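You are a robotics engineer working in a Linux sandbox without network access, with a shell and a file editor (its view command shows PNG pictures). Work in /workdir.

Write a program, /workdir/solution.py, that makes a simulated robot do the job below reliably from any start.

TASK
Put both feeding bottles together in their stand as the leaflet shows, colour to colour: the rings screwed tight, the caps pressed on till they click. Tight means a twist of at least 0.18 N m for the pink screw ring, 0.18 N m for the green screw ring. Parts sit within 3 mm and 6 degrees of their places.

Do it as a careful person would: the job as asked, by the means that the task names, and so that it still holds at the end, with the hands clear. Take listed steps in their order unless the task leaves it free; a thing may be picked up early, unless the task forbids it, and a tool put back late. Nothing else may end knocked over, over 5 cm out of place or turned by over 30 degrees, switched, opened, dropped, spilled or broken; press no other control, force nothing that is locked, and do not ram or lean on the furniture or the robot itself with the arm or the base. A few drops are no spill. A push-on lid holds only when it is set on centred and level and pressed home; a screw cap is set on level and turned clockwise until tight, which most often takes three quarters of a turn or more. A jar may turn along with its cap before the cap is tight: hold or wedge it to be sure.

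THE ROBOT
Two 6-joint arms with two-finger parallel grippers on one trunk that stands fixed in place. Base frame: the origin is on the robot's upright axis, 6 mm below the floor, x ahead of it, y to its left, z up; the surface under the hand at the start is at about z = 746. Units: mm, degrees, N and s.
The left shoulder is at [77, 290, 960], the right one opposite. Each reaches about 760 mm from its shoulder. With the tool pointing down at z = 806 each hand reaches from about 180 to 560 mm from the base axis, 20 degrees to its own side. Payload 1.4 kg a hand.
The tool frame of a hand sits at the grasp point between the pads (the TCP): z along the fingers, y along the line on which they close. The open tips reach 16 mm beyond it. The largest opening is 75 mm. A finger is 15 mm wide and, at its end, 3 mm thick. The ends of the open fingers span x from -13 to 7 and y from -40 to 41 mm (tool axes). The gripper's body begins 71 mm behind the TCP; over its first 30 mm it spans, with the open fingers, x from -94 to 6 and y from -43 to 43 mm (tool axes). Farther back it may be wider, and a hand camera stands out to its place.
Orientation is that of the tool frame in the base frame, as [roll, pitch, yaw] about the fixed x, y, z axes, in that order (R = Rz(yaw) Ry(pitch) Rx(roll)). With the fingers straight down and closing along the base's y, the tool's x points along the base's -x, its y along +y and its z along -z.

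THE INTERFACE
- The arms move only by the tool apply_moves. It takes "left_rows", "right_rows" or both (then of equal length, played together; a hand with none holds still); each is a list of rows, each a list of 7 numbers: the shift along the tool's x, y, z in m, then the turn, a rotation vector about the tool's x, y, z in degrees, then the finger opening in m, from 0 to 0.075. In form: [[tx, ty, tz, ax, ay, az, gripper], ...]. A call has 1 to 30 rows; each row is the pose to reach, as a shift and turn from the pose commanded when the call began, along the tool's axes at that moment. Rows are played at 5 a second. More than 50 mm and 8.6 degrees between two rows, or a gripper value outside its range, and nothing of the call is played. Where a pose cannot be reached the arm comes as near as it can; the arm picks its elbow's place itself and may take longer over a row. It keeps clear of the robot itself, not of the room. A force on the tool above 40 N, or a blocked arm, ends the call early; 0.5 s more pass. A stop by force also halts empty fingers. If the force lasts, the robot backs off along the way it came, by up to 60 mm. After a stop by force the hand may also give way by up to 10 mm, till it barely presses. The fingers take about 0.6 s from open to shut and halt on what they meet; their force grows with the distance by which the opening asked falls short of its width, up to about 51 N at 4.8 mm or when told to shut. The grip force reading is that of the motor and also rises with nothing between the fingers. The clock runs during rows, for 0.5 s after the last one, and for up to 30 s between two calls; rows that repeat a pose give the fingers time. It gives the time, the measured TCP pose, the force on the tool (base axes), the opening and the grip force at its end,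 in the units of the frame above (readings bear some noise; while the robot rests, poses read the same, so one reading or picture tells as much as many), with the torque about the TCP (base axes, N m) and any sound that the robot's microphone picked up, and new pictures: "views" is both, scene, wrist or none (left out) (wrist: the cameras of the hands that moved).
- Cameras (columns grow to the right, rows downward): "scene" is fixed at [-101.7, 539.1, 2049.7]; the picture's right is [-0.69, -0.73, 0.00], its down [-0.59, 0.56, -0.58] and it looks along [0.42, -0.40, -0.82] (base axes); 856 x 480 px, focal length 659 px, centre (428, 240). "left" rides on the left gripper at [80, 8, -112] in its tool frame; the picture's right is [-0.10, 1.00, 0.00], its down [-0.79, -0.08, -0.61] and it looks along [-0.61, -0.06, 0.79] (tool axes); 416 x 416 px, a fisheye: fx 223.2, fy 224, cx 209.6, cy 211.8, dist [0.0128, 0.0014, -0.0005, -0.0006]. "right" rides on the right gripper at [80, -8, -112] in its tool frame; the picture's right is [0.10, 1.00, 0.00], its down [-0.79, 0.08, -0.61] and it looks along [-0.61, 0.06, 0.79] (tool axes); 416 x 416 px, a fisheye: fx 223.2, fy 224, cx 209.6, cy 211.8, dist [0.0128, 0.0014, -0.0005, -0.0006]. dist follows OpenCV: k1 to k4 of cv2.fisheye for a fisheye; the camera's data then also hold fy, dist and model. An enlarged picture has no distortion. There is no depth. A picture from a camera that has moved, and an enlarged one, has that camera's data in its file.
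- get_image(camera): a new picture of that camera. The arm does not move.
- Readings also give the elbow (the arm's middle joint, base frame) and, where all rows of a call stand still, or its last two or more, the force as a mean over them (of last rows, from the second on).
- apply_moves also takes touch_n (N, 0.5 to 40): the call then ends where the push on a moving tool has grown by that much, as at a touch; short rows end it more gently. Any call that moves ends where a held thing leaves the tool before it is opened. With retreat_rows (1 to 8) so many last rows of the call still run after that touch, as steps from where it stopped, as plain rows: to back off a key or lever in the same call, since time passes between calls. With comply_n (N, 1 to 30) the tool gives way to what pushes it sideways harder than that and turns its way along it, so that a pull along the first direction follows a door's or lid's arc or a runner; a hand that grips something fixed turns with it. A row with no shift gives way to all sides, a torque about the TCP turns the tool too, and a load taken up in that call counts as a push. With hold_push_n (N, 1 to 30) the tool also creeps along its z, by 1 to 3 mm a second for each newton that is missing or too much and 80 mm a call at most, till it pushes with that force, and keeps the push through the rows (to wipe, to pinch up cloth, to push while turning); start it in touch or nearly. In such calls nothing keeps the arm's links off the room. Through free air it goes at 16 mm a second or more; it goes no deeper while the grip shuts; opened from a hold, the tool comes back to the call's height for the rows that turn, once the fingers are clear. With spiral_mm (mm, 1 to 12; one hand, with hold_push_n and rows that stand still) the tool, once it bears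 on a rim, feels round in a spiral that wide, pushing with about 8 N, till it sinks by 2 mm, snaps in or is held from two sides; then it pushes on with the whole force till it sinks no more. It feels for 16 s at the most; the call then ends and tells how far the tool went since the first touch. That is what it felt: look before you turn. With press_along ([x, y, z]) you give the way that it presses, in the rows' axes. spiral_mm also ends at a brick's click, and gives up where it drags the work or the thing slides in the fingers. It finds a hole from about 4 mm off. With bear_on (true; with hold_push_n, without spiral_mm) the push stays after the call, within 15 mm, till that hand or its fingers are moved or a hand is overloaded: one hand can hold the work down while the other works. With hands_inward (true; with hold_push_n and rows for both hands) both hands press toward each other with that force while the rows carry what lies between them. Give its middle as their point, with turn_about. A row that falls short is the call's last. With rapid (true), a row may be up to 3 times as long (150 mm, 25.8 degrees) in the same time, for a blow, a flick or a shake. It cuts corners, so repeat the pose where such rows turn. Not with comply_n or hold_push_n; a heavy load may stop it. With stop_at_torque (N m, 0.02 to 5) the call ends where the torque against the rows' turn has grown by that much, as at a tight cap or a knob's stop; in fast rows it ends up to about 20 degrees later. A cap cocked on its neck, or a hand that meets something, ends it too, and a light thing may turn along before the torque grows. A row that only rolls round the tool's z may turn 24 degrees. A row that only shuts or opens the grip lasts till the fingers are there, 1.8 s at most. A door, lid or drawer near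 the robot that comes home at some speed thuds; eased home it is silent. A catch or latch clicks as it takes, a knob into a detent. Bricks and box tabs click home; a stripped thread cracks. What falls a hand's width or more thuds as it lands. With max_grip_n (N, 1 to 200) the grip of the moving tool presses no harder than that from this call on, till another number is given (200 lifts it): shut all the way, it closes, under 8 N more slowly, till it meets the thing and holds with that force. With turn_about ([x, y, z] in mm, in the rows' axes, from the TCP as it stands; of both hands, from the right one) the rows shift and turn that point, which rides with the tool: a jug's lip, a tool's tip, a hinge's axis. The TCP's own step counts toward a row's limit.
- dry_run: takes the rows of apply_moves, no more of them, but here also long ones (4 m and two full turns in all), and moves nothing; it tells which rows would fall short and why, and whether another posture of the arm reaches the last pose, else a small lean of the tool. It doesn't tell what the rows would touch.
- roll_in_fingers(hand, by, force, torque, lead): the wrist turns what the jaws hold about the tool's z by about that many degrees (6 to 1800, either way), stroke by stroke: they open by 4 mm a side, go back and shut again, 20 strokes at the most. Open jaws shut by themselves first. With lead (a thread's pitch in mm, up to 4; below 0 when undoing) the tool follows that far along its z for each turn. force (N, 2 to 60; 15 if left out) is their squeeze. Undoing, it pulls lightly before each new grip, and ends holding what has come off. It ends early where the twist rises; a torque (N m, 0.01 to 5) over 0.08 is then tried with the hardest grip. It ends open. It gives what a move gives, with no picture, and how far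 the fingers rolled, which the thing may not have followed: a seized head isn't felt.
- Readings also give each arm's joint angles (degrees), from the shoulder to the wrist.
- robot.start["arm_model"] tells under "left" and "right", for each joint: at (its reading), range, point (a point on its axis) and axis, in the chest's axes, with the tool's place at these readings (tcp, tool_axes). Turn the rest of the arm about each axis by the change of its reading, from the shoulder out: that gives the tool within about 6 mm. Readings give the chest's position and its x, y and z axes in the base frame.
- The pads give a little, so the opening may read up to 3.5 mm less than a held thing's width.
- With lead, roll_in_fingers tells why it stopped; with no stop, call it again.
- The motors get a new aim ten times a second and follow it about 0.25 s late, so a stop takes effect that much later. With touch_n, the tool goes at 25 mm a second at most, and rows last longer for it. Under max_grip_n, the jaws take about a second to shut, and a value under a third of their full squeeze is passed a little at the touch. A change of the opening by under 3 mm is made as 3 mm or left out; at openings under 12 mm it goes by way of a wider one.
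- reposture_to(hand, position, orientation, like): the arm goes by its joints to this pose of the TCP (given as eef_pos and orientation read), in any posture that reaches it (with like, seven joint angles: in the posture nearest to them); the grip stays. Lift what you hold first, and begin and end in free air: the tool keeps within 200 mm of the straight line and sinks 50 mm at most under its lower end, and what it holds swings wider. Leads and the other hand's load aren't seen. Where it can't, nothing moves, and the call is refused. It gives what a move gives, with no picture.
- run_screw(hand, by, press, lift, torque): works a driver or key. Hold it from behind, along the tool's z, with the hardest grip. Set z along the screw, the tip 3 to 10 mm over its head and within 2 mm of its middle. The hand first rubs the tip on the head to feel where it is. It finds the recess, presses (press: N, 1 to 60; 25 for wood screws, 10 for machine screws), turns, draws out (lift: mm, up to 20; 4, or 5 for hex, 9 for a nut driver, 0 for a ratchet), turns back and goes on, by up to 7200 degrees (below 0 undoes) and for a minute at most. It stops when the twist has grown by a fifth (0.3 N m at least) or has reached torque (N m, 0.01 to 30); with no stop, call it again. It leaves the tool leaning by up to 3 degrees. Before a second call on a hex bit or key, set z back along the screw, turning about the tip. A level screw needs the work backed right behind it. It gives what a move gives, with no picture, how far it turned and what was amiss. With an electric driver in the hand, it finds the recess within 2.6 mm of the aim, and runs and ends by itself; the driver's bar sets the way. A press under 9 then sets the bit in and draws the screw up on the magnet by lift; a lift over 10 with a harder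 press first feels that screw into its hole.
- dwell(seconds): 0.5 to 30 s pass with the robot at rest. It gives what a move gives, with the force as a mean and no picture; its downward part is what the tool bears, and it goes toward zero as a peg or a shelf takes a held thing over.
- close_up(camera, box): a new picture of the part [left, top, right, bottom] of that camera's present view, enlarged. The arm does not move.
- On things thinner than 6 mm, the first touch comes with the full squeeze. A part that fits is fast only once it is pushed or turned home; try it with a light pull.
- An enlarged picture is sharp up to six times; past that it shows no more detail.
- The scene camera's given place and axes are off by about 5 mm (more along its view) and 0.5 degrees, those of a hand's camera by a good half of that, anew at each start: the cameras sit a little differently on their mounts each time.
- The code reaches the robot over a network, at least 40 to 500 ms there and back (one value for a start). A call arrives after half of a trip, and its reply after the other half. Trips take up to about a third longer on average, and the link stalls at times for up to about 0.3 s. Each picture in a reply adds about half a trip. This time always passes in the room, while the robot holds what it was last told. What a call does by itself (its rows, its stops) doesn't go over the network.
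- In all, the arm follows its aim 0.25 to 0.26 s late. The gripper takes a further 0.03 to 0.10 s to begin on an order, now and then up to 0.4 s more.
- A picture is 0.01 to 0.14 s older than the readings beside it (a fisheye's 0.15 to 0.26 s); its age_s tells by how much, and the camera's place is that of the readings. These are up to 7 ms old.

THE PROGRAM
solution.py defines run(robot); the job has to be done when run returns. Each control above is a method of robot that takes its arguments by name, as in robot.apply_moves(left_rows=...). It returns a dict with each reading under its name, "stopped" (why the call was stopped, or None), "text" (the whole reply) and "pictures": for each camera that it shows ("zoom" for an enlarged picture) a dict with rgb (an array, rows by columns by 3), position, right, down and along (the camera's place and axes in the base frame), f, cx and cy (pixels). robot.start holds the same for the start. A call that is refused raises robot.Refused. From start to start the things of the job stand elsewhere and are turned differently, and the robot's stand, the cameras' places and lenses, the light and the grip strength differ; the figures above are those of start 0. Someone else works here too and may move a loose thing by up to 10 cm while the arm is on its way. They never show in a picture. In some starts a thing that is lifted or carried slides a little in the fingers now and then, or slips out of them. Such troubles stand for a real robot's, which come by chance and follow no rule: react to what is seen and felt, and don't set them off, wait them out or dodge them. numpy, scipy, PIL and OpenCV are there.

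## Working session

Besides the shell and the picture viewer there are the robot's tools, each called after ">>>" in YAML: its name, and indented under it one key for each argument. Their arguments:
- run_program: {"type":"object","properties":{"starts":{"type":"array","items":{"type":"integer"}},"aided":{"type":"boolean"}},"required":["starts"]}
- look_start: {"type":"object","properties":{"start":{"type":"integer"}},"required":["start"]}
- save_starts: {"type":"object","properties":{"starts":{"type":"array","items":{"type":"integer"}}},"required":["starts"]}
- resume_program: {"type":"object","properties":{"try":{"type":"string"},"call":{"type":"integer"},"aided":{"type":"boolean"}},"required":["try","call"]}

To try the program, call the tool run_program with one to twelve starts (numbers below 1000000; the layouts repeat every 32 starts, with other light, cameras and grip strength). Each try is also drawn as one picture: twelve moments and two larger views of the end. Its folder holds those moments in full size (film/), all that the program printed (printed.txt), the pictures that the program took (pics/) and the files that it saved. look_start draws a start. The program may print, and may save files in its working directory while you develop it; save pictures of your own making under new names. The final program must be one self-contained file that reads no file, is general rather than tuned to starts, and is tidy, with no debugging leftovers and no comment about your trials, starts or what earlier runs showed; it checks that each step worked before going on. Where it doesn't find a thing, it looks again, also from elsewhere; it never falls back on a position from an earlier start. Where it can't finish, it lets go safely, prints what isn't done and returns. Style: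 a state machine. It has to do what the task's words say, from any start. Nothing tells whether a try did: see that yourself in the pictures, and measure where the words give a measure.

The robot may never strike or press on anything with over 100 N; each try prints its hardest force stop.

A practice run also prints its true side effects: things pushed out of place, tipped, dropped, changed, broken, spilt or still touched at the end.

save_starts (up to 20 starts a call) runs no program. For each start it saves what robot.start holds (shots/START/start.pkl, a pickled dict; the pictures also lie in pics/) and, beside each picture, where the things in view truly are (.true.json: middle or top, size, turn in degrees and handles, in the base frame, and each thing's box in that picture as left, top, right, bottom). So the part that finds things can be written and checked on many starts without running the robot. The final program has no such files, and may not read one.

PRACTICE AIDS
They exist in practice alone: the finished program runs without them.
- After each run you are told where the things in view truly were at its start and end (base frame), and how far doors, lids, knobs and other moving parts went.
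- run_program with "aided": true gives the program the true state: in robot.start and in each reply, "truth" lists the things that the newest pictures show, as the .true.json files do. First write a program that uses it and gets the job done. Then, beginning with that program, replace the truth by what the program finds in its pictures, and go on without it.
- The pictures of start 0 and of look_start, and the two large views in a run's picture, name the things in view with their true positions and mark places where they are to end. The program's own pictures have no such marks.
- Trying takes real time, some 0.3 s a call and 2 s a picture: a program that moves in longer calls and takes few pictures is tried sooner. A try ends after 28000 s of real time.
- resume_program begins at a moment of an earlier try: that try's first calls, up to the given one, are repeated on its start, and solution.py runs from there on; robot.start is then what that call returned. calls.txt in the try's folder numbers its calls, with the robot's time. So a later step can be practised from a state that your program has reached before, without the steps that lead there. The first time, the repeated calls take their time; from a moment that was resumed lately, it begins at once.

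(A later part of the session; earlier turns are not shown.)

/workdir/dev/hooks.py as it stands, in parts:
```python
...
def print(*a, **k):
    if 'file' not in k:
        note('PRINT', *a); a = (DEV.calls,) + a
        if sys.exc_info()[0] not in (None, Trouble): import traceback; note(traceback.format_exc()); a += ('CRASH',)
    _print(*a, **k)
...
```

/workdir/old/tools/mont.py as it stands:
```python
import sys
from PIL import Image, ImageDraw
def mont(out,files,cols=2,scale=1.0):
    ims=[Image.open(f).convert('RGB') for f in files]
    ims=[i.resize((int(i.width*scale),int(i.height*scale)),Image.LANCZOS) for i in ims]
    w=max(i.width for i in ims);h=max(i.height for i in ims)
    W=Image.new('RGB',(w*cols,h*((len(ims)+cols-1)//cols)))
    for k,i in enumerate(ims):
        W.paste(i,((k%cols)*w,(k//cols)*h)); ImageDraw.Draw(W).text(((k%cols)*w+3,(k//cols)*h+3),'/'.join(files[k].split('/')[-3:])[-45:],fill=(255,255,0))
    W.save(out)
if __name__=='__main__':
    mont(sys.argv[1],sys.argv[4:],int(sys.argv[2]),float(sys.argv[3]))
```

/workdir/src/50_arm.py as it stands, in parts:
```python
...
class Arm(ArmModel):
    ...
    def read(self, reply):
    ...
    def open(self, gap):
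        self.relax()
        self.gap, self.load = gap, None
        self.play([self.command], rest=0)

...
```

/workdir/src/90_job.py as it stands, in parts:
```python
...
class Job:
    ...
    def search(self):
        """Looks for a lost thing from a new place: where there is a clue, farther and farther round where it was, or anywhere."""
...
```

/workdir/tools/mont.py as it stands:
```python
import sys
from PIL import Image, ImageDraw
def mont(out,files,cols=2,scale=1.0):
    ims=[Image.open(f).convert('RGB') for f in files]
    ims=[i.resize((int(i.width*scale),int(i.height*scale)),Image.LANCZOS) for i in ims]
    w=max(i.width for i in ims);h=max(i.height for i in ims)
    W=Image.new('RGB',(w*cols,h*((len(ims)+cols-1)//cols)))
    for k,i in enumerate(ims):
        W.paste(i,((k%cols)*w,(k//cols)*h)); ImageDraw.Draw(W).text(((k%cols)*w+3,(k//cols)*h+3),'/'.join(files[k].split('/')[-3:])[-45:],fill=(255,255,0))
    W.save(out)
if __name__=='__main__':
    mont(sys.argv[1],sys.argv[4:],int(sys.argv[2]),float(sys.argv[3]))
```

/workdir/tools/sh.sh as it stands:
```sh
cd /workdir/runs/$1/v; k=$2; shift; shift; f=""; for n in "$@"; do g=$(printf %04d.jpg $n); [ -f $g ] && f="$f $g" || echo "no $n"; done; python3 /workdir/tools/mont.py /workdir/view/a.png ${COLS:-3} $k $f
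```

View /workdir/runs/044_start16/film.png

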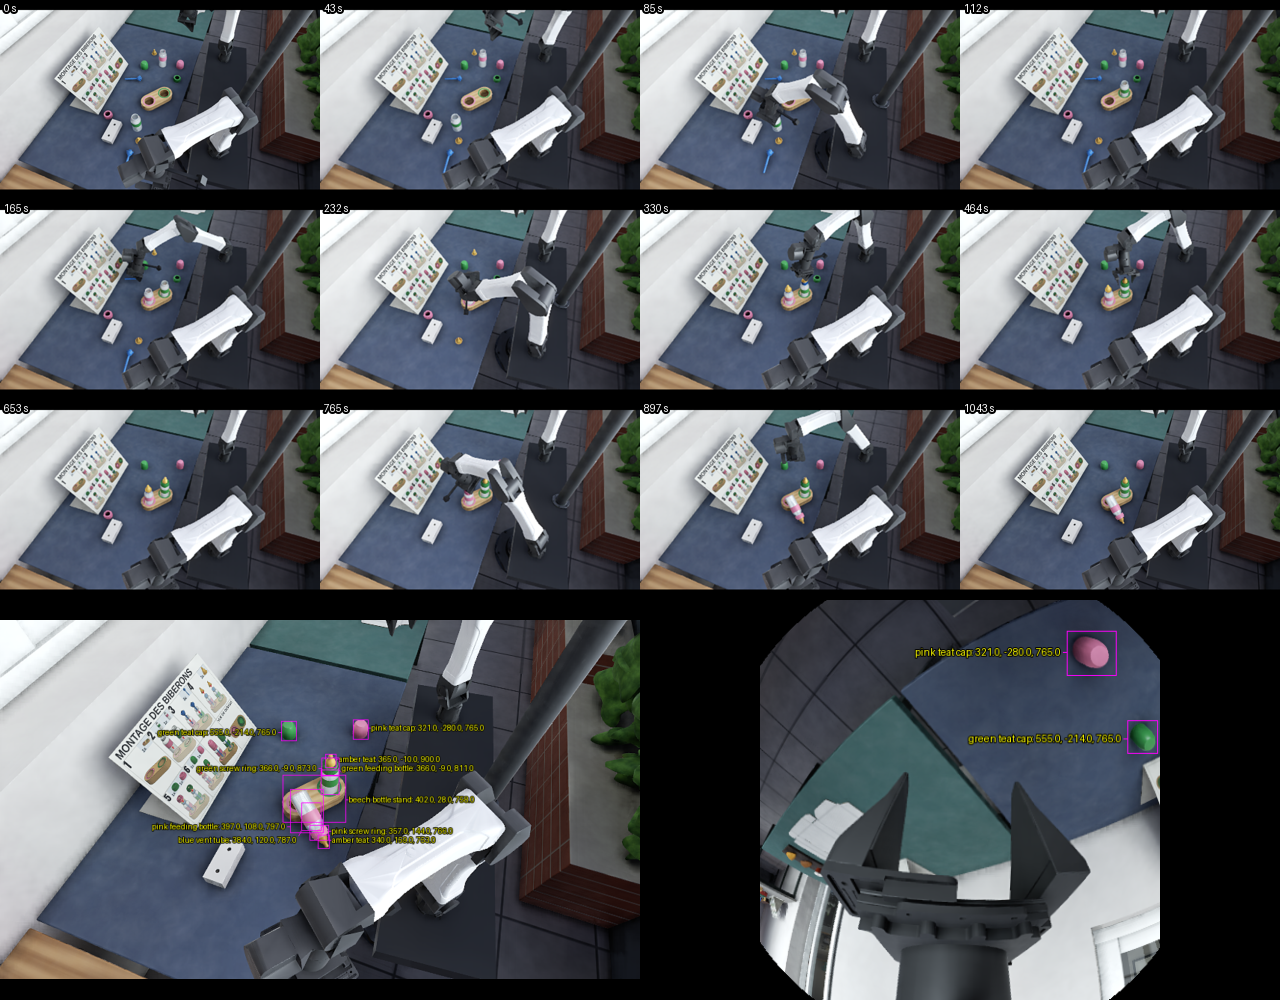

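```bash
cd /workdir && grep -nE "teat" runs/044_start21/log.txt | head -40 | cut -c1-200; cat src/70*.py
```

```text
42:19      cand amber teat 0 0.77 0.77 0.75
43:19      cand amber teat 110.4 0.87 0.87 0.75
44:19    FOUND amber teat 110.4
45:19    saw l amber teat 0.87 0.75 s53 [344.9 599.4 743.6] err [ 1.9  6.4 -8.4] tilt 111/0
61:28    miss amber teat 0.59 1.00
73:41      cand amber teat 0 0.97 0.97 0.69
74:41    FOUND amber teat 0
75:41    saw r amber teat 0.97 0.69 s1 [170.9 118.2 751.4] err [-1.1  0.2 -0.6] tilt 0/0
138:99    miss amber teat 0.38 0.84
179:134    miss amber teat 0.31 0.83
222:166 PICK left amber teat to [269.8  18.7 749.8] cost 12 alpha 115 h 16 [ 47.  50.  -3. -51.   2.  22.] 
224:170    miss amber teat 0.42 1.00
225:170    miss amber teat 0.40 1.00
227:172    miss amber teat 0.39 1.00
228:172    miss amber teat 0.42 1.00
231:173 PRINT pick: the fingers shut to 31.7 mm on the amber teat
235:176 PICK left amber teat to [434.1 281.7 749.8] cost 13 alpha 115 h 16 [ 47.  51.  -5. -50.   2.  18.] 
237:178    miss amber teat 0.37 1.00
238:178    miss amber teat 0.39 1.00
240:180    miss amber teat 0.43 1.00
241:180    miss amber teat 0.41 1.00
244:182 PRINT pick: the fingers shut to 31.4 mm on the amber teat
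248:184 PICK left amber teat to [425.8 518.3 749.7] cost 14 alpha 115 h 16 [ 46.  52.  -6. -49.   1.  12.] 
249:185    miss amber teat 0.58 1.00
250:186    miss amber teat 0.41 1.00
251:186    miss amber teat 0.43 1.00
253:187    miss amber teat 0.39 1.00
254:187    miss amber teat 0.43 1.00
256:189    miss amber teat 0.42 1.00
257:189    miss amber teat 0.40 1.00
263:196    in hand True amber teat 0.65 1.00 12 [  4.7   0.6  -8.9   4.6 -11.7   2.1] err [ 1.3 -1.3 -1. ] tilt 98/2
264:196 PRINT carry: the amber teat or its place has shifted
267:197 PRINT carry: the amber teat cannot be put down as it is held
270:198 PRINT carry: the amber teat cannot be put down as it is held
273:205 PRINT Not done: the teat step of the pink bottle, the teat step of the green bottle, the ring step of the pink bottle, the ring step of the green bottle, the cap step of the pink bottle, the c
284:205   amber teat loose [170.9 118.2 752.1] err [-1.1  0.2  0.1] tilt 0/0
285:205   amber teat held [427.7 505.5 812. ] err [ 3.7 -1.5 60. ] tilt 98/0
# ---------------------------------------------------------------- looking

class View(Picture):
    """A picture from a hand's camera, placed by what is known of its arm."""

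    def __init__(self, shot, arm, table_tint):
        axes = Rotation.from_matrix(np.c_[shot["right"], shot["down"], shot["along"]]).as_matrix()
        self.arm, self.mount = arm, inverse(arm.shoulder @ tool_frame(arm.readings)) @ pose(axes, shot["position"])
        super().__init__(shot, arm.camera(self.mount), table_tint)

    @property
    def eye(self):
        return self.place[:3, 3]

    @cached_property
    def _slopes(self):
        return self.arm.camera_slopes(self.mount)

    def slopes_at(self, point):
        """How something seen at a point moves with the arm's errors."""
        return lever(point - self.eye) @ self._slopes

    def refresh(self):
        self.place = self.arm.camera(self.mount)


class Eyes:
    """Takes pictures, and keeps the world's things and the arms' errors in line with them."""
    NEAR = 330

    def __init__(self, body, world):
        self.body, self.world = body, world
        self.lenses = {arm: View(body.robot.start["pictures"][arm.name], arm, None) for arm in body.arms}
        self.postures = {arm: arm.readings for arm in body.arms}
        self.clues = {}

    def _view(self, arm, shot):
        kept, fresh = np.ones(len(arm.errors)), np.zeros(len(arm.errors))
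        kept[arm.PLAY] = np.exp(-norm(arm.readings - self.postures[arm]) / 30)
        fresh[arm.PLAY] = arm.PLAY_SIZE * np.sqrt(1 - kept[arm.PLAY] ** 2)
        self.world.belief.loosen(arm, doubt_of(fresh), kept)
        arm.nudge((kept - 1) * arm.errors)
        self.postures[arm] = arm.readings
        return View(shot, arm, self.lenses[arm].table_tint)

    def wide(self, arm):
        view = self._view(arm, self.body.call("get_image", camera=arm.name)["pictures"][arm.name])
        if view.table_tint is None:
            spots = np.array(list(itertools.product(range(380, 580, 15), range(-350, 351, 20), [self.world.table.height])))
            pixels = view.project(spots[~self.world.hidden(view.eye, spots)])
            view.table_tint = self.lenses[arm].table_tint = commonest_tint(view.rgb, pixels[view.shows(pixels)])
        return view

    def close(self, arm, points, margin=15):
        """An enlarged picture of some points, with a margin round them."""
        lens = self.lenses[arm]
        lens.refresh()
        size = lens.rgb.shape[0]
        pixels = np.clip(lens.project(points), 0, size)
        scale = lens.scale(points.mean(axis=0))
        half = int(np.clip(max(np.ptp(pixels, axis=0).max() / 2 + margin * scale, 70 * scale), size / 12, size / 3))
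        middle = np.clip((pixels.min(axis=0) + pixels.max(axis=0)) / 2, half, size - half).astype(int)
        reply = self.body.call("close_up", camera=arm.name, box=np.r_[middle - half, middle + half].tolist())
        return self._view(arm, reply["pictures"]["zoom"])

    def look_at(self, arm, thing, support=None):
        """An enlarged picture of a thing and of what is near it of its support."""
        points = apply(thing.pose, thing.shape.corners)
        if support:
            more = apply(support.pose, support.shape.corners)
            points = np.vstack([points, more[norm(more - thing.pose[:3, 3], axis=1) < 90]])
        return self.close(arm, points)

    def fit(self, view, thing, guess, doubt, shape=None):
        backdrop = np.zeros(view.rgb.shape[:2], np.uint8)
        for other in self.world.parts:
            if other is not thing and other.colour == thing.colour and other.state != LOST:
                backdrop |= view.cover(apply(other.pose, other.shape.painted))
        fingers = hand_balls(1, view.arm.opening)[:2 * len(FINGER_BALLS)]

        def blends(points):
            mirrored = (cdist(points, apply(view.arm.tool, fingers[:, :3])) - fingers[:, 3]).min(axis=1) < 5
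            return mirrored | (sample(backdrop, view.project(points)) > 0)

        if thing.kind == "tube" and self.world.in_a_bottle(apply(guess, 70 * Z)):
            shape = SHAPES["tube's head"]
        return fit_shape(view, shape or thing.shape, thing.colour, guess, doubt,
                         lambda points: self.world.hidden(view.eye, points, [thing]), blends)

    def measure(self, view, thing, slack=1):
        """Fits a thing near where it is believed to be."""
        doubt = self.world.belief.doubt_about({**thing.slopes, view.arm: -view.slopes_at(thing.pose[:3, 3])})
        carry = lever(thing.pose[:3, 3] - thing.middle)
        return self.fit(view, thing, thing.pose, doubt + slack ** 2 * carry @ carry.T)

    @staticmethod
    def _trust(view, thing, fit):
        """The weight of a fit, allowing for the flaws of the shapes."""
        middle = apply(fit.pose, thing.shape.middle)
        depth, carry = np.r_[0.007 * (middle - view.eye), 0, 0, 0], lever(fit.pose[:3, 3] - middle)
        flaws = (doubt_of(0.25, 0.25, 0.25, 1, 1, 1) + np.outer(depth, depth)) * (60 if thing.colour == "grey" else 9 if thing.carrier else 1)
        flaws[:3, :3] += np.eye(3) * (0.3 / view.scale(middle)) ** 2
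        return np.linalg.solve(np.eye(6) + fit.weight @ carry @ flaws @ carry.T, fit.weight)

    def learn(self, view, thing, fit):
        """Corrects the thing and the arm by a fit."""
        slopes = {**thing.slopes, view.arm: -view.slopes_at(fit.pose[:3, 3])}
        self.world.belief.correct(slopes, step_between(thing.pose, fit.pose), self._trust(view, thing, fit))
        view.refresh()

    def confirm(self, view, thing):
        """Learns from a thing if the picture shows it where it is believed to be. False where it is missing there."""
        fit, close = self.measure(view, thing), view.fisheye is None
        if close and not fit.good:
            self.world.stir(thing.carrier or thing)
            fit = max(fit, self.measure(view, thing, slack=2), key=lambda one: one.merit)
        if fit.good and (close or fit.seen > 0.4):
            self.learn(view, thing, fit)
        steady = thing.carrier or thing is self.world.stand
        return fit.good or fit.seen < 0.4 or (close and (fit.likely or bool(steady and fit.support > 0.35)))

    def review(self, arm):
        """Checks the things in view against a new picture, and looks in it for those that are lost."""
        view = self.wide(arm)
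        loose = sorted((t for t in self.world.things if t.state == LOOSE), key=lambda t: norm(t.middle - view.eye))
        tops = [t.riders[-1] for t in loose if t.riders]
        missing = [t for t in loose + tops if not self.confirm(view, t) and t is not self.world.leaflet]
        for thing in missing:
            near = norm(thing.middle - view.eye) < self.NEAR
            if near and (thing.carrier or thing).state == LOOSE and not self.confirm(self.look_at(arm, thing), thing):
                thing.become(LOST)
        view.refresh()
        self.search(view)
        return view

    def find_at(self, view, thing, frame):
        """Looks for a thing about at a pose, however it is propped up there. Tells whether it is found."""
        pivot = thing.part.holds[0] * Z if thing.kind in PARTS else thing.shape.middle
        carry = lever(frame[:3, 3] - apply(frame, pivot))
        fits = [self.fit(view, thing, frame, carry @ doubt_of(*[spread] * 3, *[1.5 * spread] * 3) @ carry.T) for spread in (2, 6)]
        fit = max(fits, key=lambda one: one.merit + 0.05 * (one is fits[0]))
        if fit.good or (fit.likely and alike(fit.pose, frame, 6, 5)):
            self.world.put(thing, fit.pose)
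            self.learn(view, thing, fit)
            return True
        return False

    def find_in_hand(self, view):
        """Measures how the load sits between the fingers. Tells whether it is found."""
        arm, thing = view.arm, view.arm.load
        pad = apply(arm.tool, PAD)

        def doubt_at(frame, *deviations):
            carry = lever(frame[:3, 3] - pad) @ np.kron(np.eye(2), arm.tool[:3, :3])
            return carry @ doubt_of(*deviations) @ carry.T

        def fits(spread, swung):
            guess = about(pad, swung * arm.tool[:3, 1]) @ thing.pose
            doubt = spread ** 2 * doubt_at(guess, 2, 1, 2, 1.5, 3, 1.5)
            return [self.fit(view, thing, guess, doubt, Squashed(thing.shape, share)) for share in thing.part.squashes]

        fit = max(fits(0.7, 0), key=lambda one: one.merit)
        for swung in (0, 25, -25, 50, -50):
            if fit.support < (0.72 if swung else 0.9):
                fit = max([fit, *fits(3, swung)], key=lambda one: one.merit + 0.06 * (one is fit))
        if fit.good:
            miss, weight = step_between(thing.pose, fit.pose), self._trust(view, thing, fit)
            doubt = doubt_at(thing.pose, 0.7, 1.2, 0.7, 1, 2, 1)
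            doubt *= max(1, surprise_of(miss, weight, doubt) / 8) ** 2
            arm.hold = inverse(arm.tool) @ nudged(thing.pose, np.linalg.solve(np.linalg.inv(doubt) + weight, weight @ miss))
            arm.nudge(0)
        return fit.good or (fit.likely and alike(fit.pose, thing.pose, 8, 8))

    def search(self, view):
        """Looks in a picture for the things that are lost. What has their colour but can't be made out is a clue."""
        for colour in ("wood", "pink", "green", "blue", "amber", "grey"):
            free = self._free(view)
            for blob, spot in self._blobs(view, colour, free):
                lost = {t.kind: t for t in self.world.things if t.state == LOST and t.colour == colour and t.kind != "leaflet"}
                if not self._identify(view, blob, free, lost.values()):
                    self.clues[colour] = spot
        if self.world.leaflet.state == LOST:
            self._find_leaflet(view)
        for thing in [self.world.stand, *self.world.parts]:
            if thing.state == LOST and thing.pose is not None:
                self._find_again(view, thing)

    def _find_again(self, view, thing):
        """Looks for a lost part where it was, and where it belongs."""
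        for frame in [thing.seat_on(support) for support in self.world.places_for(thing)] + [thing.pose]:
            if self.fit(view, thing, frame, doubt_of(4, 4, 4, 4, 4, 4)).support > 0.45:
                found = self.find_at(self.close(view.arm, apply(frame, thing.shape.corners)), thing, frame)
                view.refresh()
                if found:
                    return self.world.note_seated()

    def _free(self, view):
        """A mask of the pixels that no known thing covers."""
        covered = np.zeros(view.rgb.shape[:2], np.uint8)
        for thing in self.world.things:
            if thing.state != LOST and thing is not self.world.leaflet:
                covered |= view.cover(apply(thing.pose, thing.shape.pieces))
        return 1 - cv2.dilate(covered, np.ones((3, 3), np.uint8))

    def _blobs(self, view, colour, free):
        """Free patches of a lost thing's colour that lie on the table, with their spots there, the largest first."""
        world = self.world
        if not any(thing.state == LOST and thing.colour == colour for thing in world.things):
            return
        share = view.colour("wood") / 2 + view.colour("amber") if colour in ("wood", "amber") else view.colour(colour)
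        mask = np.uint8(share > 0.5) & free
        _, labels, stats, centres = cv2.connectedComponentsWithStats(mask, connectivity=4)
        for label in 1 + np.argsort(-stats[1:, cv2.CC_STAT_AREA]):
            spot = view.on_level(centres[label], world.table.height + 30)
            area = stats[label, cv2.CC_STAT_AREA] / view.scale(spot) ** 2
            if 350 < area < 40000 and 100 < spot[0] < 950 and abs(spot[1]) < 800:
                blob = np.uint8(labels == label)
                around = cv2.dilate(blob, np.ones((3, 3), np.uint8), iterations=int(15 * view.scale(spot)) + 2) > blob
                if view.colour("table")[around].mean() > 0.2:
                    yield cv2.drawContours(blob, cv2.findContours(blob, cv2.RETR_EXTERNAL, cv2.CHAIN_APPROX_SIMPLE)[0], -1, 1, -1), spot

    def _lay_over(self, view, blob, free, shape, tilt, bearing):
        """How well a resting shape can cover a blob, and its pose when it does."""
        def centre_of(mask):
            moments = cv2.moments(mask, True)
            return np.array([moments["m10"], moments["m01"]]) / max(moments["m00"], 1)

        frame = shift(self.world.table.height * Z) @ resting(shape, tilt, bearing)
        paint = apply(frame, shape.painted.mean(axis=(0, 1)))
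        spot = view.on_level(centre_of(blob), paint[2])
        frame = shift(spot - paint) @ frame
        frame = shift(spot - view.on_level(centre_of(view.cover(apply(frame, shape.painted))), paint[2])) @ frame
        cover = view.cover(apply(frame, shape.painted)) & (free | blob)
        return cv2.countNonZero(cover & blob) / cv2.countNonZero(cover | blob), frame

    def _fit_new(self, view, thing, tilt, guess):
        """Fits a thing of which only the direction from the camera is known, and that it rests on the table."""
        middle = apply(guess, thing.shape.middle)
        turning = 10 if tilt % 180 or thing not in self.world.parts else 1
        doubt = self.world.belief.doubt_about({self.world.table: World.RISE, view.arm: -view.slopes_at(middle)})
        weight = np.linalg.inv(doubt + doubt_of(200, 200, 2, 1.5, 1.5, turning))
        ray = unit(middle - view.eye)
        weight[:3, :3] += (np.eye(3) - np.outer(ray, ray)) / (2 + thing.shape.size / 10) ** 2
        carry = lever(guess[:3, 3] - middle)
        return self.fit(view, thing, guess, carry @ np.linalg.inv(weight) @ carry.T)

    def _identify(self, view, blob, free, things):
        """Finds out which of the things a blob is, and how it rests. Tells whether it is one of them."""
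        guesses = []
        for thing in things:
            for tilt in thing.shape.rests:
                bearings = range(0, 360, 15) if tilt % 180 or thing not in self.world.parts else [0]
                laid = sorted((self._lay_over(view, blob, free, thing.shape, tilt, bearing) for bearing in bearings), key=lambda one: -one[0])
                guesses += [(overlap, thing, tilt, frame) for overlap, frame in laid[:4]]
        least = max([0.55] + [guess[0] for guess in guesses]) - 0.22
        rough = [(self._fit_new(view, thing, tilt, frame), thing, tilt) for overlap, thing, tilt, frame in guesses if overlap > least]
        rough = sorted((one for one in rough if one[0].merit > 0.55 and one[0].seen > 0.55), key=lambda one: -one[0].merit)
        if not rough:
            return False
        close = self.close(view.arm, apply(rough[0][0].pose, rough[0][1].shape.corners), 25)
        guesses = [(thing, tilt, fit.pose) for fit, thing, tilt in rough]
        guesses += [(thing, 0, shift(np.r_[frame[:2, 3], self.world.table.height])) for thing, tilt, frame in guesses if tilt == 180]
        fit, thing, tilt = max(((self._fit_new(close, thing, tilt, frame), thing, tilt) for thing, tilt, frame in guesses),
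                               key=lambda one: one[0].merit + 0.04 * (one[2] == 0))
        if fit.support < (0.8 if tilt == 180 else 0.72) or fit.seen < 0.55:
            return False
        self.world.lay(thing, fit.pose, tilt)
        self.learn(close, thing, fit)
        view.refresh()
        return True

    def _find_leaflet(self, view):
        """Finds the leaflet by its lower edges; it faces the robot from behind the parts."""
        leaflet = self.world.leaflet
        edges = leaflet.shape.outline(view.eye, leaflet.colour, 20)
        x, y, bearing = np.mgrid[480:800:8, -450:451:12, -21:22:3].reshape(3, -1)
        frames = shift(np.c_[x, y, np.full(len(x), self.world.table.height)]) @ spin(Z, bearing)
        inside, outside = (np.array_split(view.project(apply(frames, edges.points + way * edges.outward)), 4) for way in (-14, 14))
        scores = [(sample(view.colour("grey"), a) * sample(view.colour("table"), b) * view.shows(a)).sum(axis=1) for a, b in zip(inside, outside)]
        fit = self.fit(view, leaflet, frames[np.argmax(np.concatenate(scores))], doubt_of(8, 8, 2, 1, 1, 2))
        if fit.support > 0.7 and fit.seen > 0.55 and fit.weight[1, 1] > 0.5:
            self.world.lay(leaflet, fit.pose, 0)
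            self.learn(view, leaflet, fit)
```

```bash
cd /workdir && grep -n "likely" -A6 src/30*.py | head -50; bash tools/sh.sh 044_start21 0.6 18 19 170 172 186 196
```

```text
144:    def likely(self):
145-        """Whether the thing seems to be there, even if its pose is not sure."""
146-        return self.support + self.filled / 5 > 0.55 and self.seen > 0.15
147-
148-    @property
149-    def merit(self):
150-        return (0.8 * self.support + 0.2 * self.detail) * min(1, self.seen + 0.3)
```

View /workdir/view/a.png

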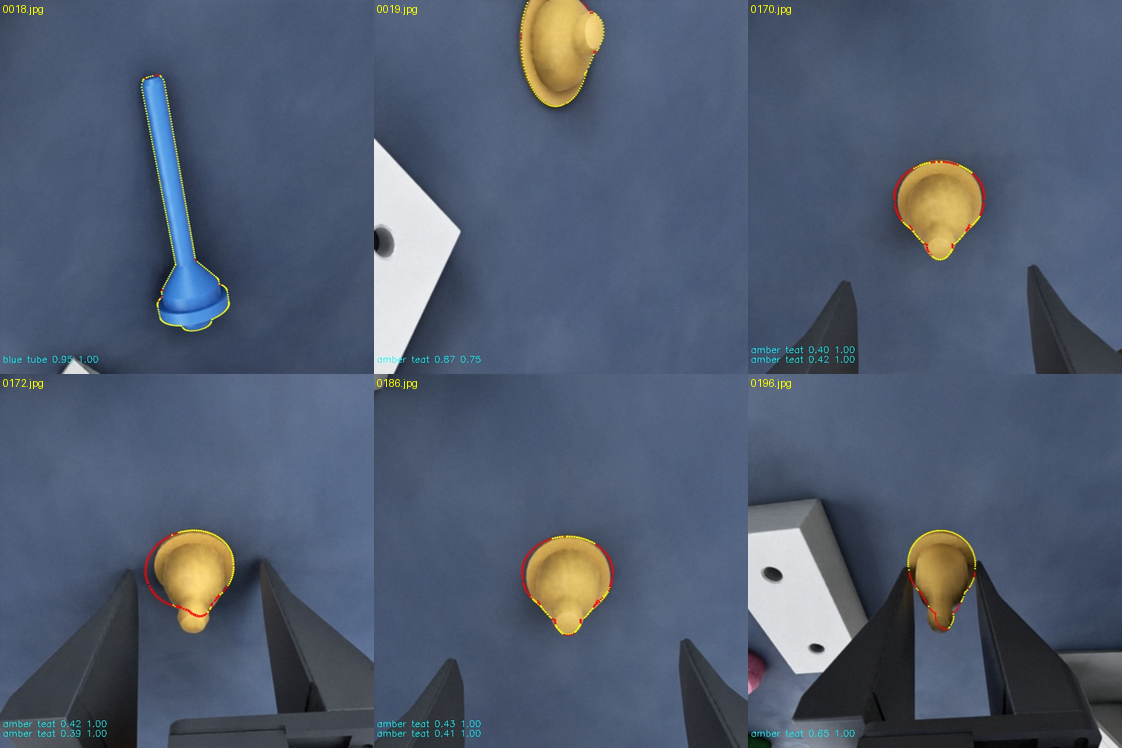

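```bash
cd /workdir && cat src/60*.py src/55*.py; grep -n "def resting" -A8 src/20*.py; grep -n "rests" src/20*.py
```

```text
# ---------------------------------------------------------------- what is known of the table

LOST, LOOSE, HELD, SEATED = "lost", "loose", "held", "seated"


@dataclass(eq=False)
class Thing:
    """Something on the table. A part that is seated on a bottle is a rider, and the bottle is its carrier."""
    kind: str
    colour: str
    pose: np.ndarray = None
    state: str = LOST
    carrier: "Thing" = None
    riders: list = field(default_factory=list)
    proud: float = 0.0    # how far it stands over its seat
    turned: float = 0.0   # how far it has been screwed
    fast: bool = False    # screwed tight or clicked on

    def __str__(self):
        return f"{self.colour} {self.kind}"

    @property
    def shape(self):
        return SHAPES[self.kind]

    @property
    def part(self):
        return PARTS[self.kind]

    @property
    def middle(self):
        return apply(self.pose, self.shape.middle)

    @property
    def family(self):
        return [self, *self.riders]

    @property
    def slopes(self):
        """How it moves with the errors that the belief keeps."""
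        owner = self.carrier or self
        return {owner: lever(self.pose[:3, 3] - owner.pose[:3, 3])}

    def comes_next_on(self, bottle):
        return list(PARTS)[len(bottle.family):][:1] == [self.kind] and self.colour in (bottle.colour, self.part.colour)

    def seat_on(self, support):
        hole = StandShape.HOLES[self.colour] if support.kind == "stand" else 0
        return support.pose @ shift(hole + self.part.seat * Z)

    def sits_on(self, support):
        off = inverse(self.seat_on(support)) @ self.pose
        aside, above, tilt = self.part.leeway
        return norm(apply(off, self.part.holds[0] * Z)[:2]) < aside and -5 < off[2, 3] < above and angle_between(off[:3, 2], Z) < tilt

    def move(self, frame):
        self.pose = frame
        for rider in self.riders:
            rider.pose = rider.seat_on(self) @ shift(rider.proud * Z)

    def nudge(self, step):
        if self.state == LOOSE:
            self.move(nudged(self.pose, step))

    def mount(self, bottle):
        self.proud = (inverse(self.seat_on(bottle)) @ self.pose)[2, 3]
        self.state, self.carrier = SEATED, bottle
        bottle.riders.append(self)
        bottle.move(bottle.pose)

    def become(self, state):
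        if self.carrier:
            self.carrier.riders.remove(self)
        self.state, self.carrier = state, None


@dataclass(eq=False)
class Table:
    height: float = 742.0

    def nudge(self, step):
        self.height += step[0]


class Belief:
    """A Kalman filter over the errors of members that can be nudged: arms, table and things."""

    def __init__(self, doubts):
        ends = np.cumsum([len(doubt) for doubt in doubts.values()])
        self.slots = {member: slice(end - len(doubt), end) for (member, doubt), end in zip(doubts.items(), ends)}
        self.doubt = np.zeros((ends[-1], ends[-1]))
        for member, doubt in doubts.items():
            self.loosen(member, doubt)

    def _spread_out(self, slopes):
        matrix = np.zeros((6, len(self.doubt)))
        for member, part in slopes.items():
            matrix[:, self.slots[member]] = part
        return matrix

    def doubt_about(self, slopes):
        """The covariance of a step that depends on the members' errors with these slopes."""
        matrix = self._spread_out(slopes)
        return matrix @ self.doubt @ matrix.T

    def loosen(self, member, doubt, kept=1.0):
        """Keeps that share of a member's errors and adds new ones."""
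        slot, kept = self.slots[member], np.broadcast_to(kept, len(doubt))
        self.doubt[slot] *= kept[:, None]
        self.doubt[:, slot] *= kept
        self.doubt[slot, slot] += doubt

    def restart(self, thing, slopes, doubt):
        """From now on a thing's error is that of other members, with some of its own."""
        change = np.eye(len(self.doubt))
        change[self.slots[thing]] = self._spread_out(slopes)
        self.doubt = change @ self.doubt @ change.T
        self.loosen(thing, doubt)

    def correct(self, slopes, miss, weight):
        """Takes in a measured step; one that surprises counts for less."""
        matrix, expected = self._spread_out(slopes), self.doubt_about(slopes)
        weight = weight / max(1, surprise_of(miss, weight, expected) / 10) ** 2
        gain = self.doubt @ matrix.T @ np.linalg.solve(np.eye(6) + weight @ expected, weight)
        self.doubt -= gain @ matrix @ self.doubt
        self.doubt = (self.doubt + self.doubt.T) / 2
        for member, slot in self.slots.items():
            member.nudge(gain[slot] @ miss)


class World:
    """The arms, the table and the things on it."""
    RISE = np.eye(6)[:, 2:3]
    AMPLE = 45.0
    # Fingertips have to go near the table, so their room over it counts so many times.
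    FINGERTIP_LICENCE = 5

    def __init__(self, arms):
        self.arms, self.table = arms, Table()
        self.leaflet, self.stand, self.block = Thing("leaflet", "grey"), Thing("stand", "wood"), Thing("block", "grey")
        self.parts = [Thing(kind, part.colour or colour) for kind, part in PARTS.items() for colour in StandShape.HOLES]
        self.things = [self.leaflet, self.stand, self.block, *self.parts]
        self.bottles, self.foreseen = self.parts[:2], []
        self.belief = Belief({**{arm: arm.first_doubt() for arm in arms}, self.table: doubt_of(9),
                              **{thing: np.eye(6) for thing in self.things}})

    def other(self, arm):
        return next(other for other in self.arms if other is not arm)

    def lost(self):
        """The things of the job whose place is not known."""
        return [thing for thing in [self.stand, *self.parts] if thing.state == LOST]

    def places_for(self, thing):
        """The supports that are ready for a thing."""
        if thing.kind == "bottle":
            return [self.stand] if self.stand.state == LOOSE else []
        return [bottle for bottle in self.bottles if self.stands(bottle) and thing.comes_next_on(bottle)]

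    def stands(self, bottle):
        """Whether a bottle is in its hole."""
        return bottle.state == self.stand.state == LOOSE and bottle.sits_on(self.stand)

    def in_a_bottle(self, point):
        return any(bottle.state != LOST and bottle.shape.distance(apply(inverse(bottle.pose), point)) < 0 for bottle in self.bottles)

    def note_seated(self):
        for thing, bottle in itertools.product(self.parts, self.bottles):
            if thing.state == bottle.state == LOOSE and thing.comes_next_on(bottle) and thing.sits_on(bottle):
                thing.mount(bottle)

    def open_steps(self):
        """The kinds of part, with their bottles, that are not done yet, in the order of the leaflet."""
        def done(kind, bottle):
            if kind == "bottle":
                return self.stands(bottle)
            return any(rider.kind == kind and (rider.fast or kind not in ("ring", "cap")) for rider in bottle.riders)

        return [(kind, bottle) for kind in PARTS for bottle in self.bottles if not done(kind, bottle)]

    def floor(self, thing, frame):
        """The height of what a thing at a pose can rest on: the table, or for a bottle the bottom of a hole."""
        in_stand = (thing.kind == "bottle" and self.stand.pose is not None
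                    and self.stand.shape.distance(apply(inverse(self.stand.pose), frame[:3, 3] + 10 * Z)) < 0)
        return self.table.height + in_stand * PARTS["bottle"].seat

    def lay(self, thing, frame, tilt):
        """Notes that a thing rests on its floor at that tilt, about at a pose."""
        bearing = heading(frame[:3, 2 if tilt % 180 else 0])
        thing.become(LOOSE)
        thing.move(shift(np.r_[apply(frame, thing.shape.middle)[:2], self.floor(thing, frame)]) @ resting(thing.shape, tilt, bearing))
        thing.turned, thing.fast = 0.0, False
        slack = 0.6 if tilt % 180 or thing is self.leaflet else 0.1
        turning = 20 if tilt % 180 or thing not in self.parts else 0.1
        self.belief.restart(thing, {self.table: self.RISE}, doubt_of(60, 60, 0.2 + slack, slack, slack, turning))

    def put(self, thing, frame):
        """Notes that a thing is about at a pose, whether it rests on its floor or is propped up there."""
        if apply(frame, thing.shape.corners)[:, 2].min() < self.floor(thing, frame) + 5:
            for tilt in thing.shape.rests:
                if abs(angle_between(frame[:3, 2], Z) - tilt) < 4:
                    return self.lay(thing, frame, tilt)
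        thing.become(LOOSE)
        thing.move(frame)
        self.belief.restart(thing, {self.table: self.RISE}, doubt_of(8, 8, 8, 0.5, 0.5, 0.1))

    def stir(self, thing):
        """Notes that a thing may have slid or rolled a little."""
        upright = thing in self.parts and thing.pose[2, 2] > 0.9
        self.belief.loosen(thing, doubt_of(2.5, 2.5, 0, 0, 0, 0 if upright else 2))

    def solids(self, ignored=()):
        """Shapes and poses of all that is in the way; a lost thing counts where it was last seen."""
        return [(SHELF, np.eye(4))] + [(t.shape, t.pose) for t in self.things + self.foreseen if t.pose is not None and t not in ignored]

    def room(self, points, ignored=()):
        """How far each point is from the nearest solid."""
        return np.min([shape.distance(apply(inverse(frame), points)) for shape, frame in self.solids(ignored)], axis=0)

    def gaps(self, arm, angles, opening, ignored=(), laden=False):
        """The room between an arm and each obstacle (columns), for many sets of joint angles (rows)."""
        centres, radii = arm.balls(angles, opening)
        heights = (centres[..., 2] - radii - self.table.height) * np.where(radii < 4, self.FINGERTIP_LICENCE, 1)
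        gaps = [heights.min(axis=1), arm.own_gap(centres, radii)]
        if laden:
            skin = np.vstack([apply(inverse(arm.tool) @ thing.pose, thing.shape.skin) for thing in arm.load.family])
            skin, ignored = apply(arm.base @ tool_frame(angles), skin), [*ignored, *arm.load.family]
            centres, radii = np.concatenate([centres, skin], axis=1), np.r_[radii, np.ones(skin.shape[1])]
            gaps.append(skin[..., 2].min(axis=1) - self.table.height)

        def gap_to(corners, distance):
            reach = radii[:, None] + self.AMPLE
            rows, columns = np.nonzero(((centres + reach > corners.min(axis=0)) & (centres - reach < corners.max(axis=0))).all(axis=2))
            gap = np.full(len(centres), self.AMPLE)
            if len(rows):
                np.minimum.at(gap, rows, distance(centres[rows, columns]) - radii[columns])
            return gap

        for shape, frame in self.solids(ignored):
            gaps.append(gap_to(apply(frame, shape.corners), lambda points: shape.distance(apply(inverse(frame), points))))
        other = self.other(arm)
        if other not in ignored:
            others, sizes = other.balls(other.angles, other.opening)
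            gaps.append(gap_to(np.vstack([others - 60, others + 60]), lambda points: (cdist(points, others) - sizes).min(axis=1) - 5))
        return np.stack(gaps, axis=1)

    def hidden(self, eye, points, ignored=()):
        """Which points the arms or other things hide from the point eye."""
        ways, lengths = unit(eye - points), norm(eye - points, axis=1)
        hidden = np.zeros(len(points), bool)
        for arm in self.arms:
            centres, radii = arm.balls(arm.angles, arm.opening)
            along = ways @ centres.T - (ways * points).sum(axis=1)[:, None]
            passed = cdist(points, centres, "sqeuclidean") - along ** 2 < (radii + 2) ** 2
            hidden |= (passed & (along > -2) & (along < lengths[:, None] - 25)).any(axis=1)
        steps = np.r_[1.5:40:1.5, 40:700:8]
        for shape, frame in self.solids([*ignored, *(thing for thing in self.things if thing.state == LOST)]):
            near = norm(np.cross(apply(frame, shape.middle) - points, ways), axis=1) < shape.size + 3
            gone = np.minimum(steps, lengths[near, None])
            gaps = shape.distance(apply(inverse(frame), points[near, None] + gone[..., None] * ways[near, None]))
            hidden[near] |= (gaps < np.minimum(0.12 * gone, 3)).any(axis=1)
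        return hidden


# ---------------------------------------------------------------- how the parts are handled

@dataclass
class Part:
    """How a kind of part is held and put on its support, which is the stand or a bottle (mm and N)."""
    colour: str      # None where it has the colour of its bottle
    seat: float      # height of its underside over that of its support once it is in place
    holds: tuple     # heights on its axis where the pads may take it, the best first
    opening: float   # of the fingers, before and after they hold it
    squeeze: float   # grip force
    hover: float     # height over its seat at which it is clear of its support
    entry: float     # height over its seat at which it would strike its support unless it is lined up well
    release: float   # height over its seat to which it is lowered
    bears: bool      # whether it then bears on its support, or has still to sink into place
    leeway: tuple    # how far aside, how high and how tilted it may be seen and still count as seated
    guide: float = 0  # height on its axis of what has to enter its support
    squashes: tuple = (1,)  # shares of its width to which the fingers may narrow it


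# In the order of the leaflet.
PARTS = {
    "bottle": Part(None, seat=8, holds=(86, 45), opening=75, squeeze=30,
                   hover=52, entry=29, release=0, bears=True, leeway=(12, 8, 7)),
    "tube": Part("blue", seat=28, holds=(101, 66), opening=64, squeeze=20,
                 hover=116, entry=18, release=8, bears=False, leeway=(4, 3.5, 8), guide=90),
    "teat": Part("amber", seat=132, holds=(16,), opening=58, squeeze=6,
                 hover=38, entry=9, release=4, bears=False, leeway=(3.5, 2.5, 6), squashes=(0.7, 0.78, 0.86, 0.94)),
    "ring": Part(None, seat=113.3, holds=(12.5, 16), opening=75, squeeze=30,
                 hover=74, entry=21.5, release=5.5, bears=True, leeway=(4, 9, 7)),
    "cap": Part(None, seat=130, holds=(19,), opening=75, squeeze=14,
                hover=58, entry=7, release=3, bears=True, leeway=(3.5, 5, 6), squashes=(0.93, 0.97, 1)),
}


205:def resting(shape, tilt, bearing):
206-    """The pose of a shape that rests on the plane z = 0 with its middle over the origin."""
207-    frame = spin(Z, bearing) @ spin(Y, tilt)
208-    return shift(-np.r_[apply(frame, shape.middle)[:2], apply(frame, shape.corners)[:, 2].min()]) @ frame
209-
210-
28:    def __init__(self, *corners, rests):
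31:        self.rests = rests
124:    rests = (0,)
185:# The rests are the tilts of a part's axis at which it can stand or lie on the table.
192:                    (15.8, 126, HOLLOW), (15.8, 110, HOLLOW), (0, 110), rests=(0, 90, 180)),
194:                  (9.2, 108.7), (7.5, 112), (5.3, 112, HOLLOW), (5.3, 106, HOLLOW), (0, 106), rests=(82.3,)),
196:                         (5.3, 112, HOLLOW), (5.3, 106, HOLLOW), (0, 106), rests=()),
198:                  (5.5, 30.6), (6, 34.9), (4.5, 38.8), (0, 40), rests=(0, 110.4)),
200:                  (14, 23.5, HOLLOW), (14, 20.5, HOLLOW), (19, 20.5), rests=(0, 90, 180)),
201:    "cap": Lathe((0, 0), (25, 0), (25, 28.4), (22.6, 40.3), (17.2, 48.9), (0, 50), rests=(0, 90, 101.4, 180)),
206:    """The pose of a shape that rests on the plane z = 0 with its middle over the origin."""
```

```bash
cd /workdir && sed -n 120,266p src/30*.py
```

```text
# What an edge counts for that shows, but not by the part's colour.
UNCOLOURED = 0.7


@dataclass
class Fit:
    """A pose found in a picture.

    The weight is the inverse covariance of a step that nudges it. Of the coloured outline, the share
    seen was in view and the share support was found; detail also counts the edges without a colour,
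    and filled is the share that has the right colour just inside it.
    """
    pose: np.ndarray
    weight: np.ndarray
    support: float = 0.0
    detail: float = 0.0
    seen: float = 0.0
    filled: float = 0.0

    @property
    def good(self):
        return self.support > 0.62 and self.seen > 0.15

    @property
    def likely(self):
        """Whether the thing seems to be there, even if its pose is not sure."""
        return self.support + self.filled / 5 > 0.55 and self.seen > 0.15

    @property
    def merit(self):
        return (0.8 * self.support + 0.2 * self.detail) * min(1, self.seen + 0.3)


def trace(picture, frame, edges):
    """Points of an outline in the room and in the picture, with its normals in the picture."""
    points = apply(frame, edges.points)
    pixels = picture.project(points)
    along = picture.project(points + 0.1 * edges.tangents @ frame[:3, :3].T) - pixels
    outward = picture.project(points + 0.1 * edges.outward @ frame[:3, :3].T) - pixels
    normals = unit(along[:, ::-1] * [1, -1])
    return points, pixels, normals * np.where((normals * outward).sum(axis=1) < 0, -1, 1)[:, None]


def best_slide(picture, pixels, normals, colours, reach, stride):
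    """The shift in the picture that lays an outline best on the borders of its colours."""
    steps = np.arange(-np.ceil(reach / stride), np.ceil(reach / stride) + 1) * stride
    slides = np.stack(np.meshgrid(steps, steps), axis=-1).reshape(-1, 2)
    score = np.zeros(len(slides))
    for name in set(colours) - {"any"}:
        chosen = colours == name
        share = cv2.GaussianBlur(picture.colour(name), (0, 0), stride / 2)
        spots, across = pixels[chosen][:, None] + slides, stride * normals[chosen][:, None]
        score += np.maximum(sample(share, spots - across) - sample(share, spots + across), 0).sum(axis=0)
    return slides[np.argmax(score * (1 - 0.25 * (norm(slides, axis=1) / reach) ** 2))]


def find_edges(picture, pixels, normals, colours, reach):
    """How far along its normal each edge truly lies, and how surely it was found there."""
    offsets, found = np.zeros(len(pixels)), np.zeros(len(pixels), bool)
    stride = max(1.0, reach / 10)
    steps = np.arange(-np.ceil(reach / stride) - 3, np.ceil(reach / stride) + 4) * stride
    for name in set(colours) - {"any"}:
        chosen = colours == name
        share = sample(picture.colour(name), pixels[chosen][:, None] + normals[chosen][:, None] * steps[:, None])
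        means = (share[:, :-2] + share[:, 1:-1] + share[:, 2:]) / 3
        fall = means[:, :-4] - means[:, 4:]
        best = np.argmax(fall * np.exp(-0.3 * (steps[3:-3] / reach) ** 2), axis=1)
        offsets[chosen], found[chosen] = steps[3:-3][best], fall[np.arange(len(best)), best] > 0.4
    if reach < 4:
        offsets *= found
        steps = np.arange(-5, 5.1, 0.5)
        values = sample(picture.rgb, pixels[:, None] + normals[:, None] * (offsets[:, None] + steps)[..., None])
        slopes = gaussian_filter1d(values, 1.5, axis=1, order=1)
        hues = slopes - np.where(colours == "any", 0, 0.6)[:, None, None] * slopes.mean(axis=2, keepdims=True)
        strength = norm(hues, axis=2)
        best = 5 + np.argmax(strength[:, 5:-5], axis=1)
        before, peak, after = (strength[np.arange(len(best)), best + k] for k in (-1, 0, 1))
        offsets += steps[best] + np.clip(0.25 * (before - after) / (before - 2 * peak + after - 1e-9), -0.5, 0.5)
        found = (peak >= np.maximum(before, after)) * np.where(found, peak > 1, UNCOLOURED * (peak > 3))
    return offsets, found


def edge_slopes(picture, frame, points, pixels, normals):
    """How each edge moves along its normal when the pose is nudged."""
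    moves = np.stack([((picture.project(points + 0.05 * axis) - pixels) * normals).sum(axis=1) / 0.05 for axis in (X, Y, Z)], axis=1)
    return np.c_[moves, np.radians(np.cross(points - frame[:3, 3], moves))]


def fit_shape(picture, shape, colour, guess, doubt, hidden, blends):
    """Fits a shape near a guessed pose with that covariance.

    hidden(points) tells which points can't be seen, and blends(points) which show against the shape's own colour.
    """
    middle = apply(guess, shape.middle)
    scale = picture.scale(middle)

    def visible_edges(frame):
        edges = shape.outline(apply(inverse(frame), picture.place[:3, 3]), colour, max(1.0, 2.0 / scale))
        points = apply(frame, edges.points)
        shown, coloured = picture.shows(picture.project(points)) & ~hidden(points), (edges.colours != "any").sum()
        edges.colours = np.where(blends(points), "any", edges.colours)
        return edges.part(shown), (shown & (edges.colours != "any")).sum() / max(coloured, 1)

    frame = guess
    edges, seen = visible_edges(frame)
    if len(edges.points) < 10:
        return Fit(guess, np.zeros((6, 6)))
    few = edges.part(slice(None, None, len(edges.points) // 80 + 1))
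    points, pixels, normals = trace(picture, frame, few)
    slopes = edge_slopes(picture, frame, points, pixels, normals)
    reach = 2.8 * np.sqrt((slopes @ doubt * slopes).sum(axis=1).max())
    stride = max(2.0, 2.5 * scale, reach / 16)
    if reach > 3 * stride:
        slide = best_slide(picture, pixels, normals, few.colours, reach, stride)
        moves = (picture.project(middle + np.eye(3)) - picture.project(middle)).T @ lever(middle - guess[:3, 3])[:3]
        frame = nudged(guess, doubt @ moves.T @ np.linalg.solve(moves @ doubt @ moves.T + np.eye(2), slide))
        reach = 3 * stride
    reaches = [3.0, 3.0, 3.0]
    while reaches[0] < 0.8 * reach:
        reaches.insert(0, reaches[0] * 1.6)
    prior = np.diag(1 / np.r_[np.ones(6), 0.15, 0.4] ** 2)
    prior[:6, :6] = np.linalg.inv(doubt)
    for count, reach in enumerate(reaches):
        if count == len(reaches) - 2:
            edges, seen = visible_edges(frame)
        plain = edges.colours == "any"
        if (~plain).sum() < 10:
            return Fit(guess, np.zeros((6, 6)))
        points, pixels, normals = trace(picture, frame, edges)
        offsets, found = find_edges(picture, pixels, normals, edges.colours, reach)
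        slopes = np.c_[edge_slopes(picture, frame, points, pixels, normals), ~plain, plain]
        noise = max(reach / 3 - 0.5, 0.5) * np.sqrt(max(1, len(pixels) / 80)) * np.where(plain, 2, 1)
        step = np.zeros(8)
        for tolerance in (reach / 2, reach / 4, reach / 5):
            weights = found / (1 + ((offsets - slopes @ step) / tolerance) ** 2) ** 2 / noise ** 2
            weight = slopes.T @ (weights[:, None] * slopes)
            step = np.linalg.solve(weight + prior, slopes.T @ (weights * offsets) + prior @ np.r_[step_between(frame, guess), 0, 0])
        frame = nudged(frame, step)
    agree = found * (abs(offsets - slopes @ step) < max(0.9, 0.45 * scale))
    weight = weight[:6, :6] - weight[:6, 6:] @ np.linalg.solve((weight + prior)[6:, 6:], weight[6:, :6])
    TRACES.append((picture, pixels, agree))  # DEBUG
    inside = pixels - max(2, 1.5 * scale) * normals
    filled = sum(sample(picture.colour(name), inside[edges.colours == name]).sum() for name in set(edges.colours[~plain]))
    support = min(agree[~plain].mean(), 2 * (agree[~plain] == 1).mean())
    return Fit(frame, weight, support, (agree > 0).mean(), seen, filled / (~plain).sum())
```

```bash
cd /workdir && python3 - <<'E'
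import re,glob,collections
rows=[]
for f in sorted(glob.glob('runs/0[34][0-9]_*/log.txt')):
    L=open(f).read().split('\n')
    for i,l in enumerate(L):
        if 'FOUND' in l and i and 'cand' in L[i-1]:
            m=re.search(r'saw . (\w+ \w+) ([\d.]+) ([\d.]+) s(\d+) .*?(err \[(.*?)\] tilt (\d+)/(\d+))?$',L[i+1])
            if m: rows.append((f.split('/')[1],l.split()[0],m[1],float(m[2]),float(m[3]),int(m[4]),m[6],m[7],m[8]))
print(len(rows))
for r in sorted(rows,key=lambda r:-r[5])[:22]: print(r)
print('wrong');
for r in rows:
    if r[7] and abs(int(r[7])-int(r[8]))>8 and 'tube' not in r[2]: print(r)
E
```

```text
918
('044_start21', '19', 'amber teat', 0.87, 0.75, 53, ' 1.9  6.4 -8.4', '111', '0')
('044_start98', '73', 'blue tube', 0.78, 1.0, 47, '-1.   1.6  1.1', '82', '82')
('034_start34', '123', 'blue tube', 0.71, 1.0, 36, '-0.5 -0.6  0.7', '82', '82')
('032_start25', '261', 'blue tube', 0.81, 1.0, 10, '-0.5  1.7 -0.3', '82', '82')
('034_start58', '175', 'amber teat', 0.96, 0.73, 10, ' 1.4 -2.5  0.6', '0', '0')
('044_start64', '44', 'blue tube', 1.0, 1.0, 8, '-1.8  4.2  0.9', '82', '82')
('032_start21', '12', 'pink ring', 0.81, 0.94, 7, '-4.4  0.5  0.4', '180', '0')
('032_start14', '5', 'pink ring', 0.97, 1.0, 6, '-9.1  5.6 -9.4', '0', '0')
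('041_start48', '15', 'amber teat', 1.0, 0.67, 6, ' 7.3 -7.5  3. ', '0', '0')
('034_start31', '88', 'blue tube', 1.0, 1.0, 5, '-1.9  0.1  2.6', '82', '82')
('043_start32', '47', 'blue tube', 0.99, 1.0, 5, '-1.5  2.7  1.5', '82', '82')
('030_start10', '147', 'amber teat', 0.97, 1.0, 4, '-0.7 -1.  -0. ', '0', '0')
('032_start14', '7', 'pink cap', 1.0, 1.0, 4, '-43.7 -13.2  -4.6', '0', '0')
('032_start24', '343', 'amber teat', 0.98, 1.0, 4, '-0.5 -1.  -0.2', '0', '0')
('034_start29', '5', 'wood stand', 0.82, 1.0, 4, ' 1.7 -3.4  6.3', '0', '0')
('041_start54', '5', 'pink ring', 1.0, 1.0, 4, '-0.2  9.1  1. ', '0', '0')
('030_start3', '7', 'green cap', 1.0, 1.0, 3, '10.5  4.8 -0.2', '0', '0')
('030_start9', '213', 'amber teat', 0.96, 1.0, 3, '-0.9 -0.4  0. ', '0', '0')
('032_start13', '346', 'pink ring', 1.0, 1.0, 3, '-1.1 -1.5 -0.3', '180', '180')
('032_start17', '388', 'pink ring', 0.98, 1.0, 3, ' 2.4  1.2 -1.2', '0', '0')
('034_start20', '5', 'pink ring', 1.0, 1.0, 3, '-7.5 -2.  -0.7', '0', '0')
('034_start22', '5', 'wood stand', 0.87, 1.0, 3, '-3.8  8.4  0.4', '0', '0')
wrong
('032_start21', '12', 'pink ring', 0.81, 0.94, 7, '-4.4  0.5  0.4', '180', '0')
('044_start21', '19', 'amber teat', 0.87, 0.75, 53, ' 1.9  6.4 -8.4', '111', '0')
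```

```bash
cd /workdir && python3 - <<'E'
import re,glob,collections
n=0
for f in sorted(glob.glob('runs/04[14]_*/log.txt')):
    L=open(f).read().split('\n');st=None;out=[]
    for i,l in enumerate(L):
        w=l.split()
        if len(w)>1 and w[1].isupper() and w[1] not in('PRINT','FOUND','LOST'):
            st=w[1];th=' '.join(w[3:5]) if st=='PICK' else None;n+=st=='PICK';seated='turned' in l
        elif st=='PICK' and 'miss '+th in l and 'miss '+th in L[i-1] and L[i-1].split()[0]==w[0]: out.append(f'{w[0]}:{th}{"*" if seated else ""} {w[-2]}/{w[-1]}')
    if out: print(f.split('/')[1],'; '.join(out))
print(n)
E
```

```text
041_start143 164:amber teat 0.00/1.00
041_start49 184:amber teat 0.00/0.00; 475:pink cap 0.00/1.00
041_start55 404:green ring 0.57/1.00; 581:green cap 0.00/1.00
044_start21 170:amber teat 0.40/1.00; 172:amber teat 0.42/1.00; 178:amber teat 0.39/1.00; 180:amber teat 0.41/1.00; 186:amber teat 0.43/1.00; 187:amber teat 0.43/1.00; 189:amber teat 0.40/1.00
504
```

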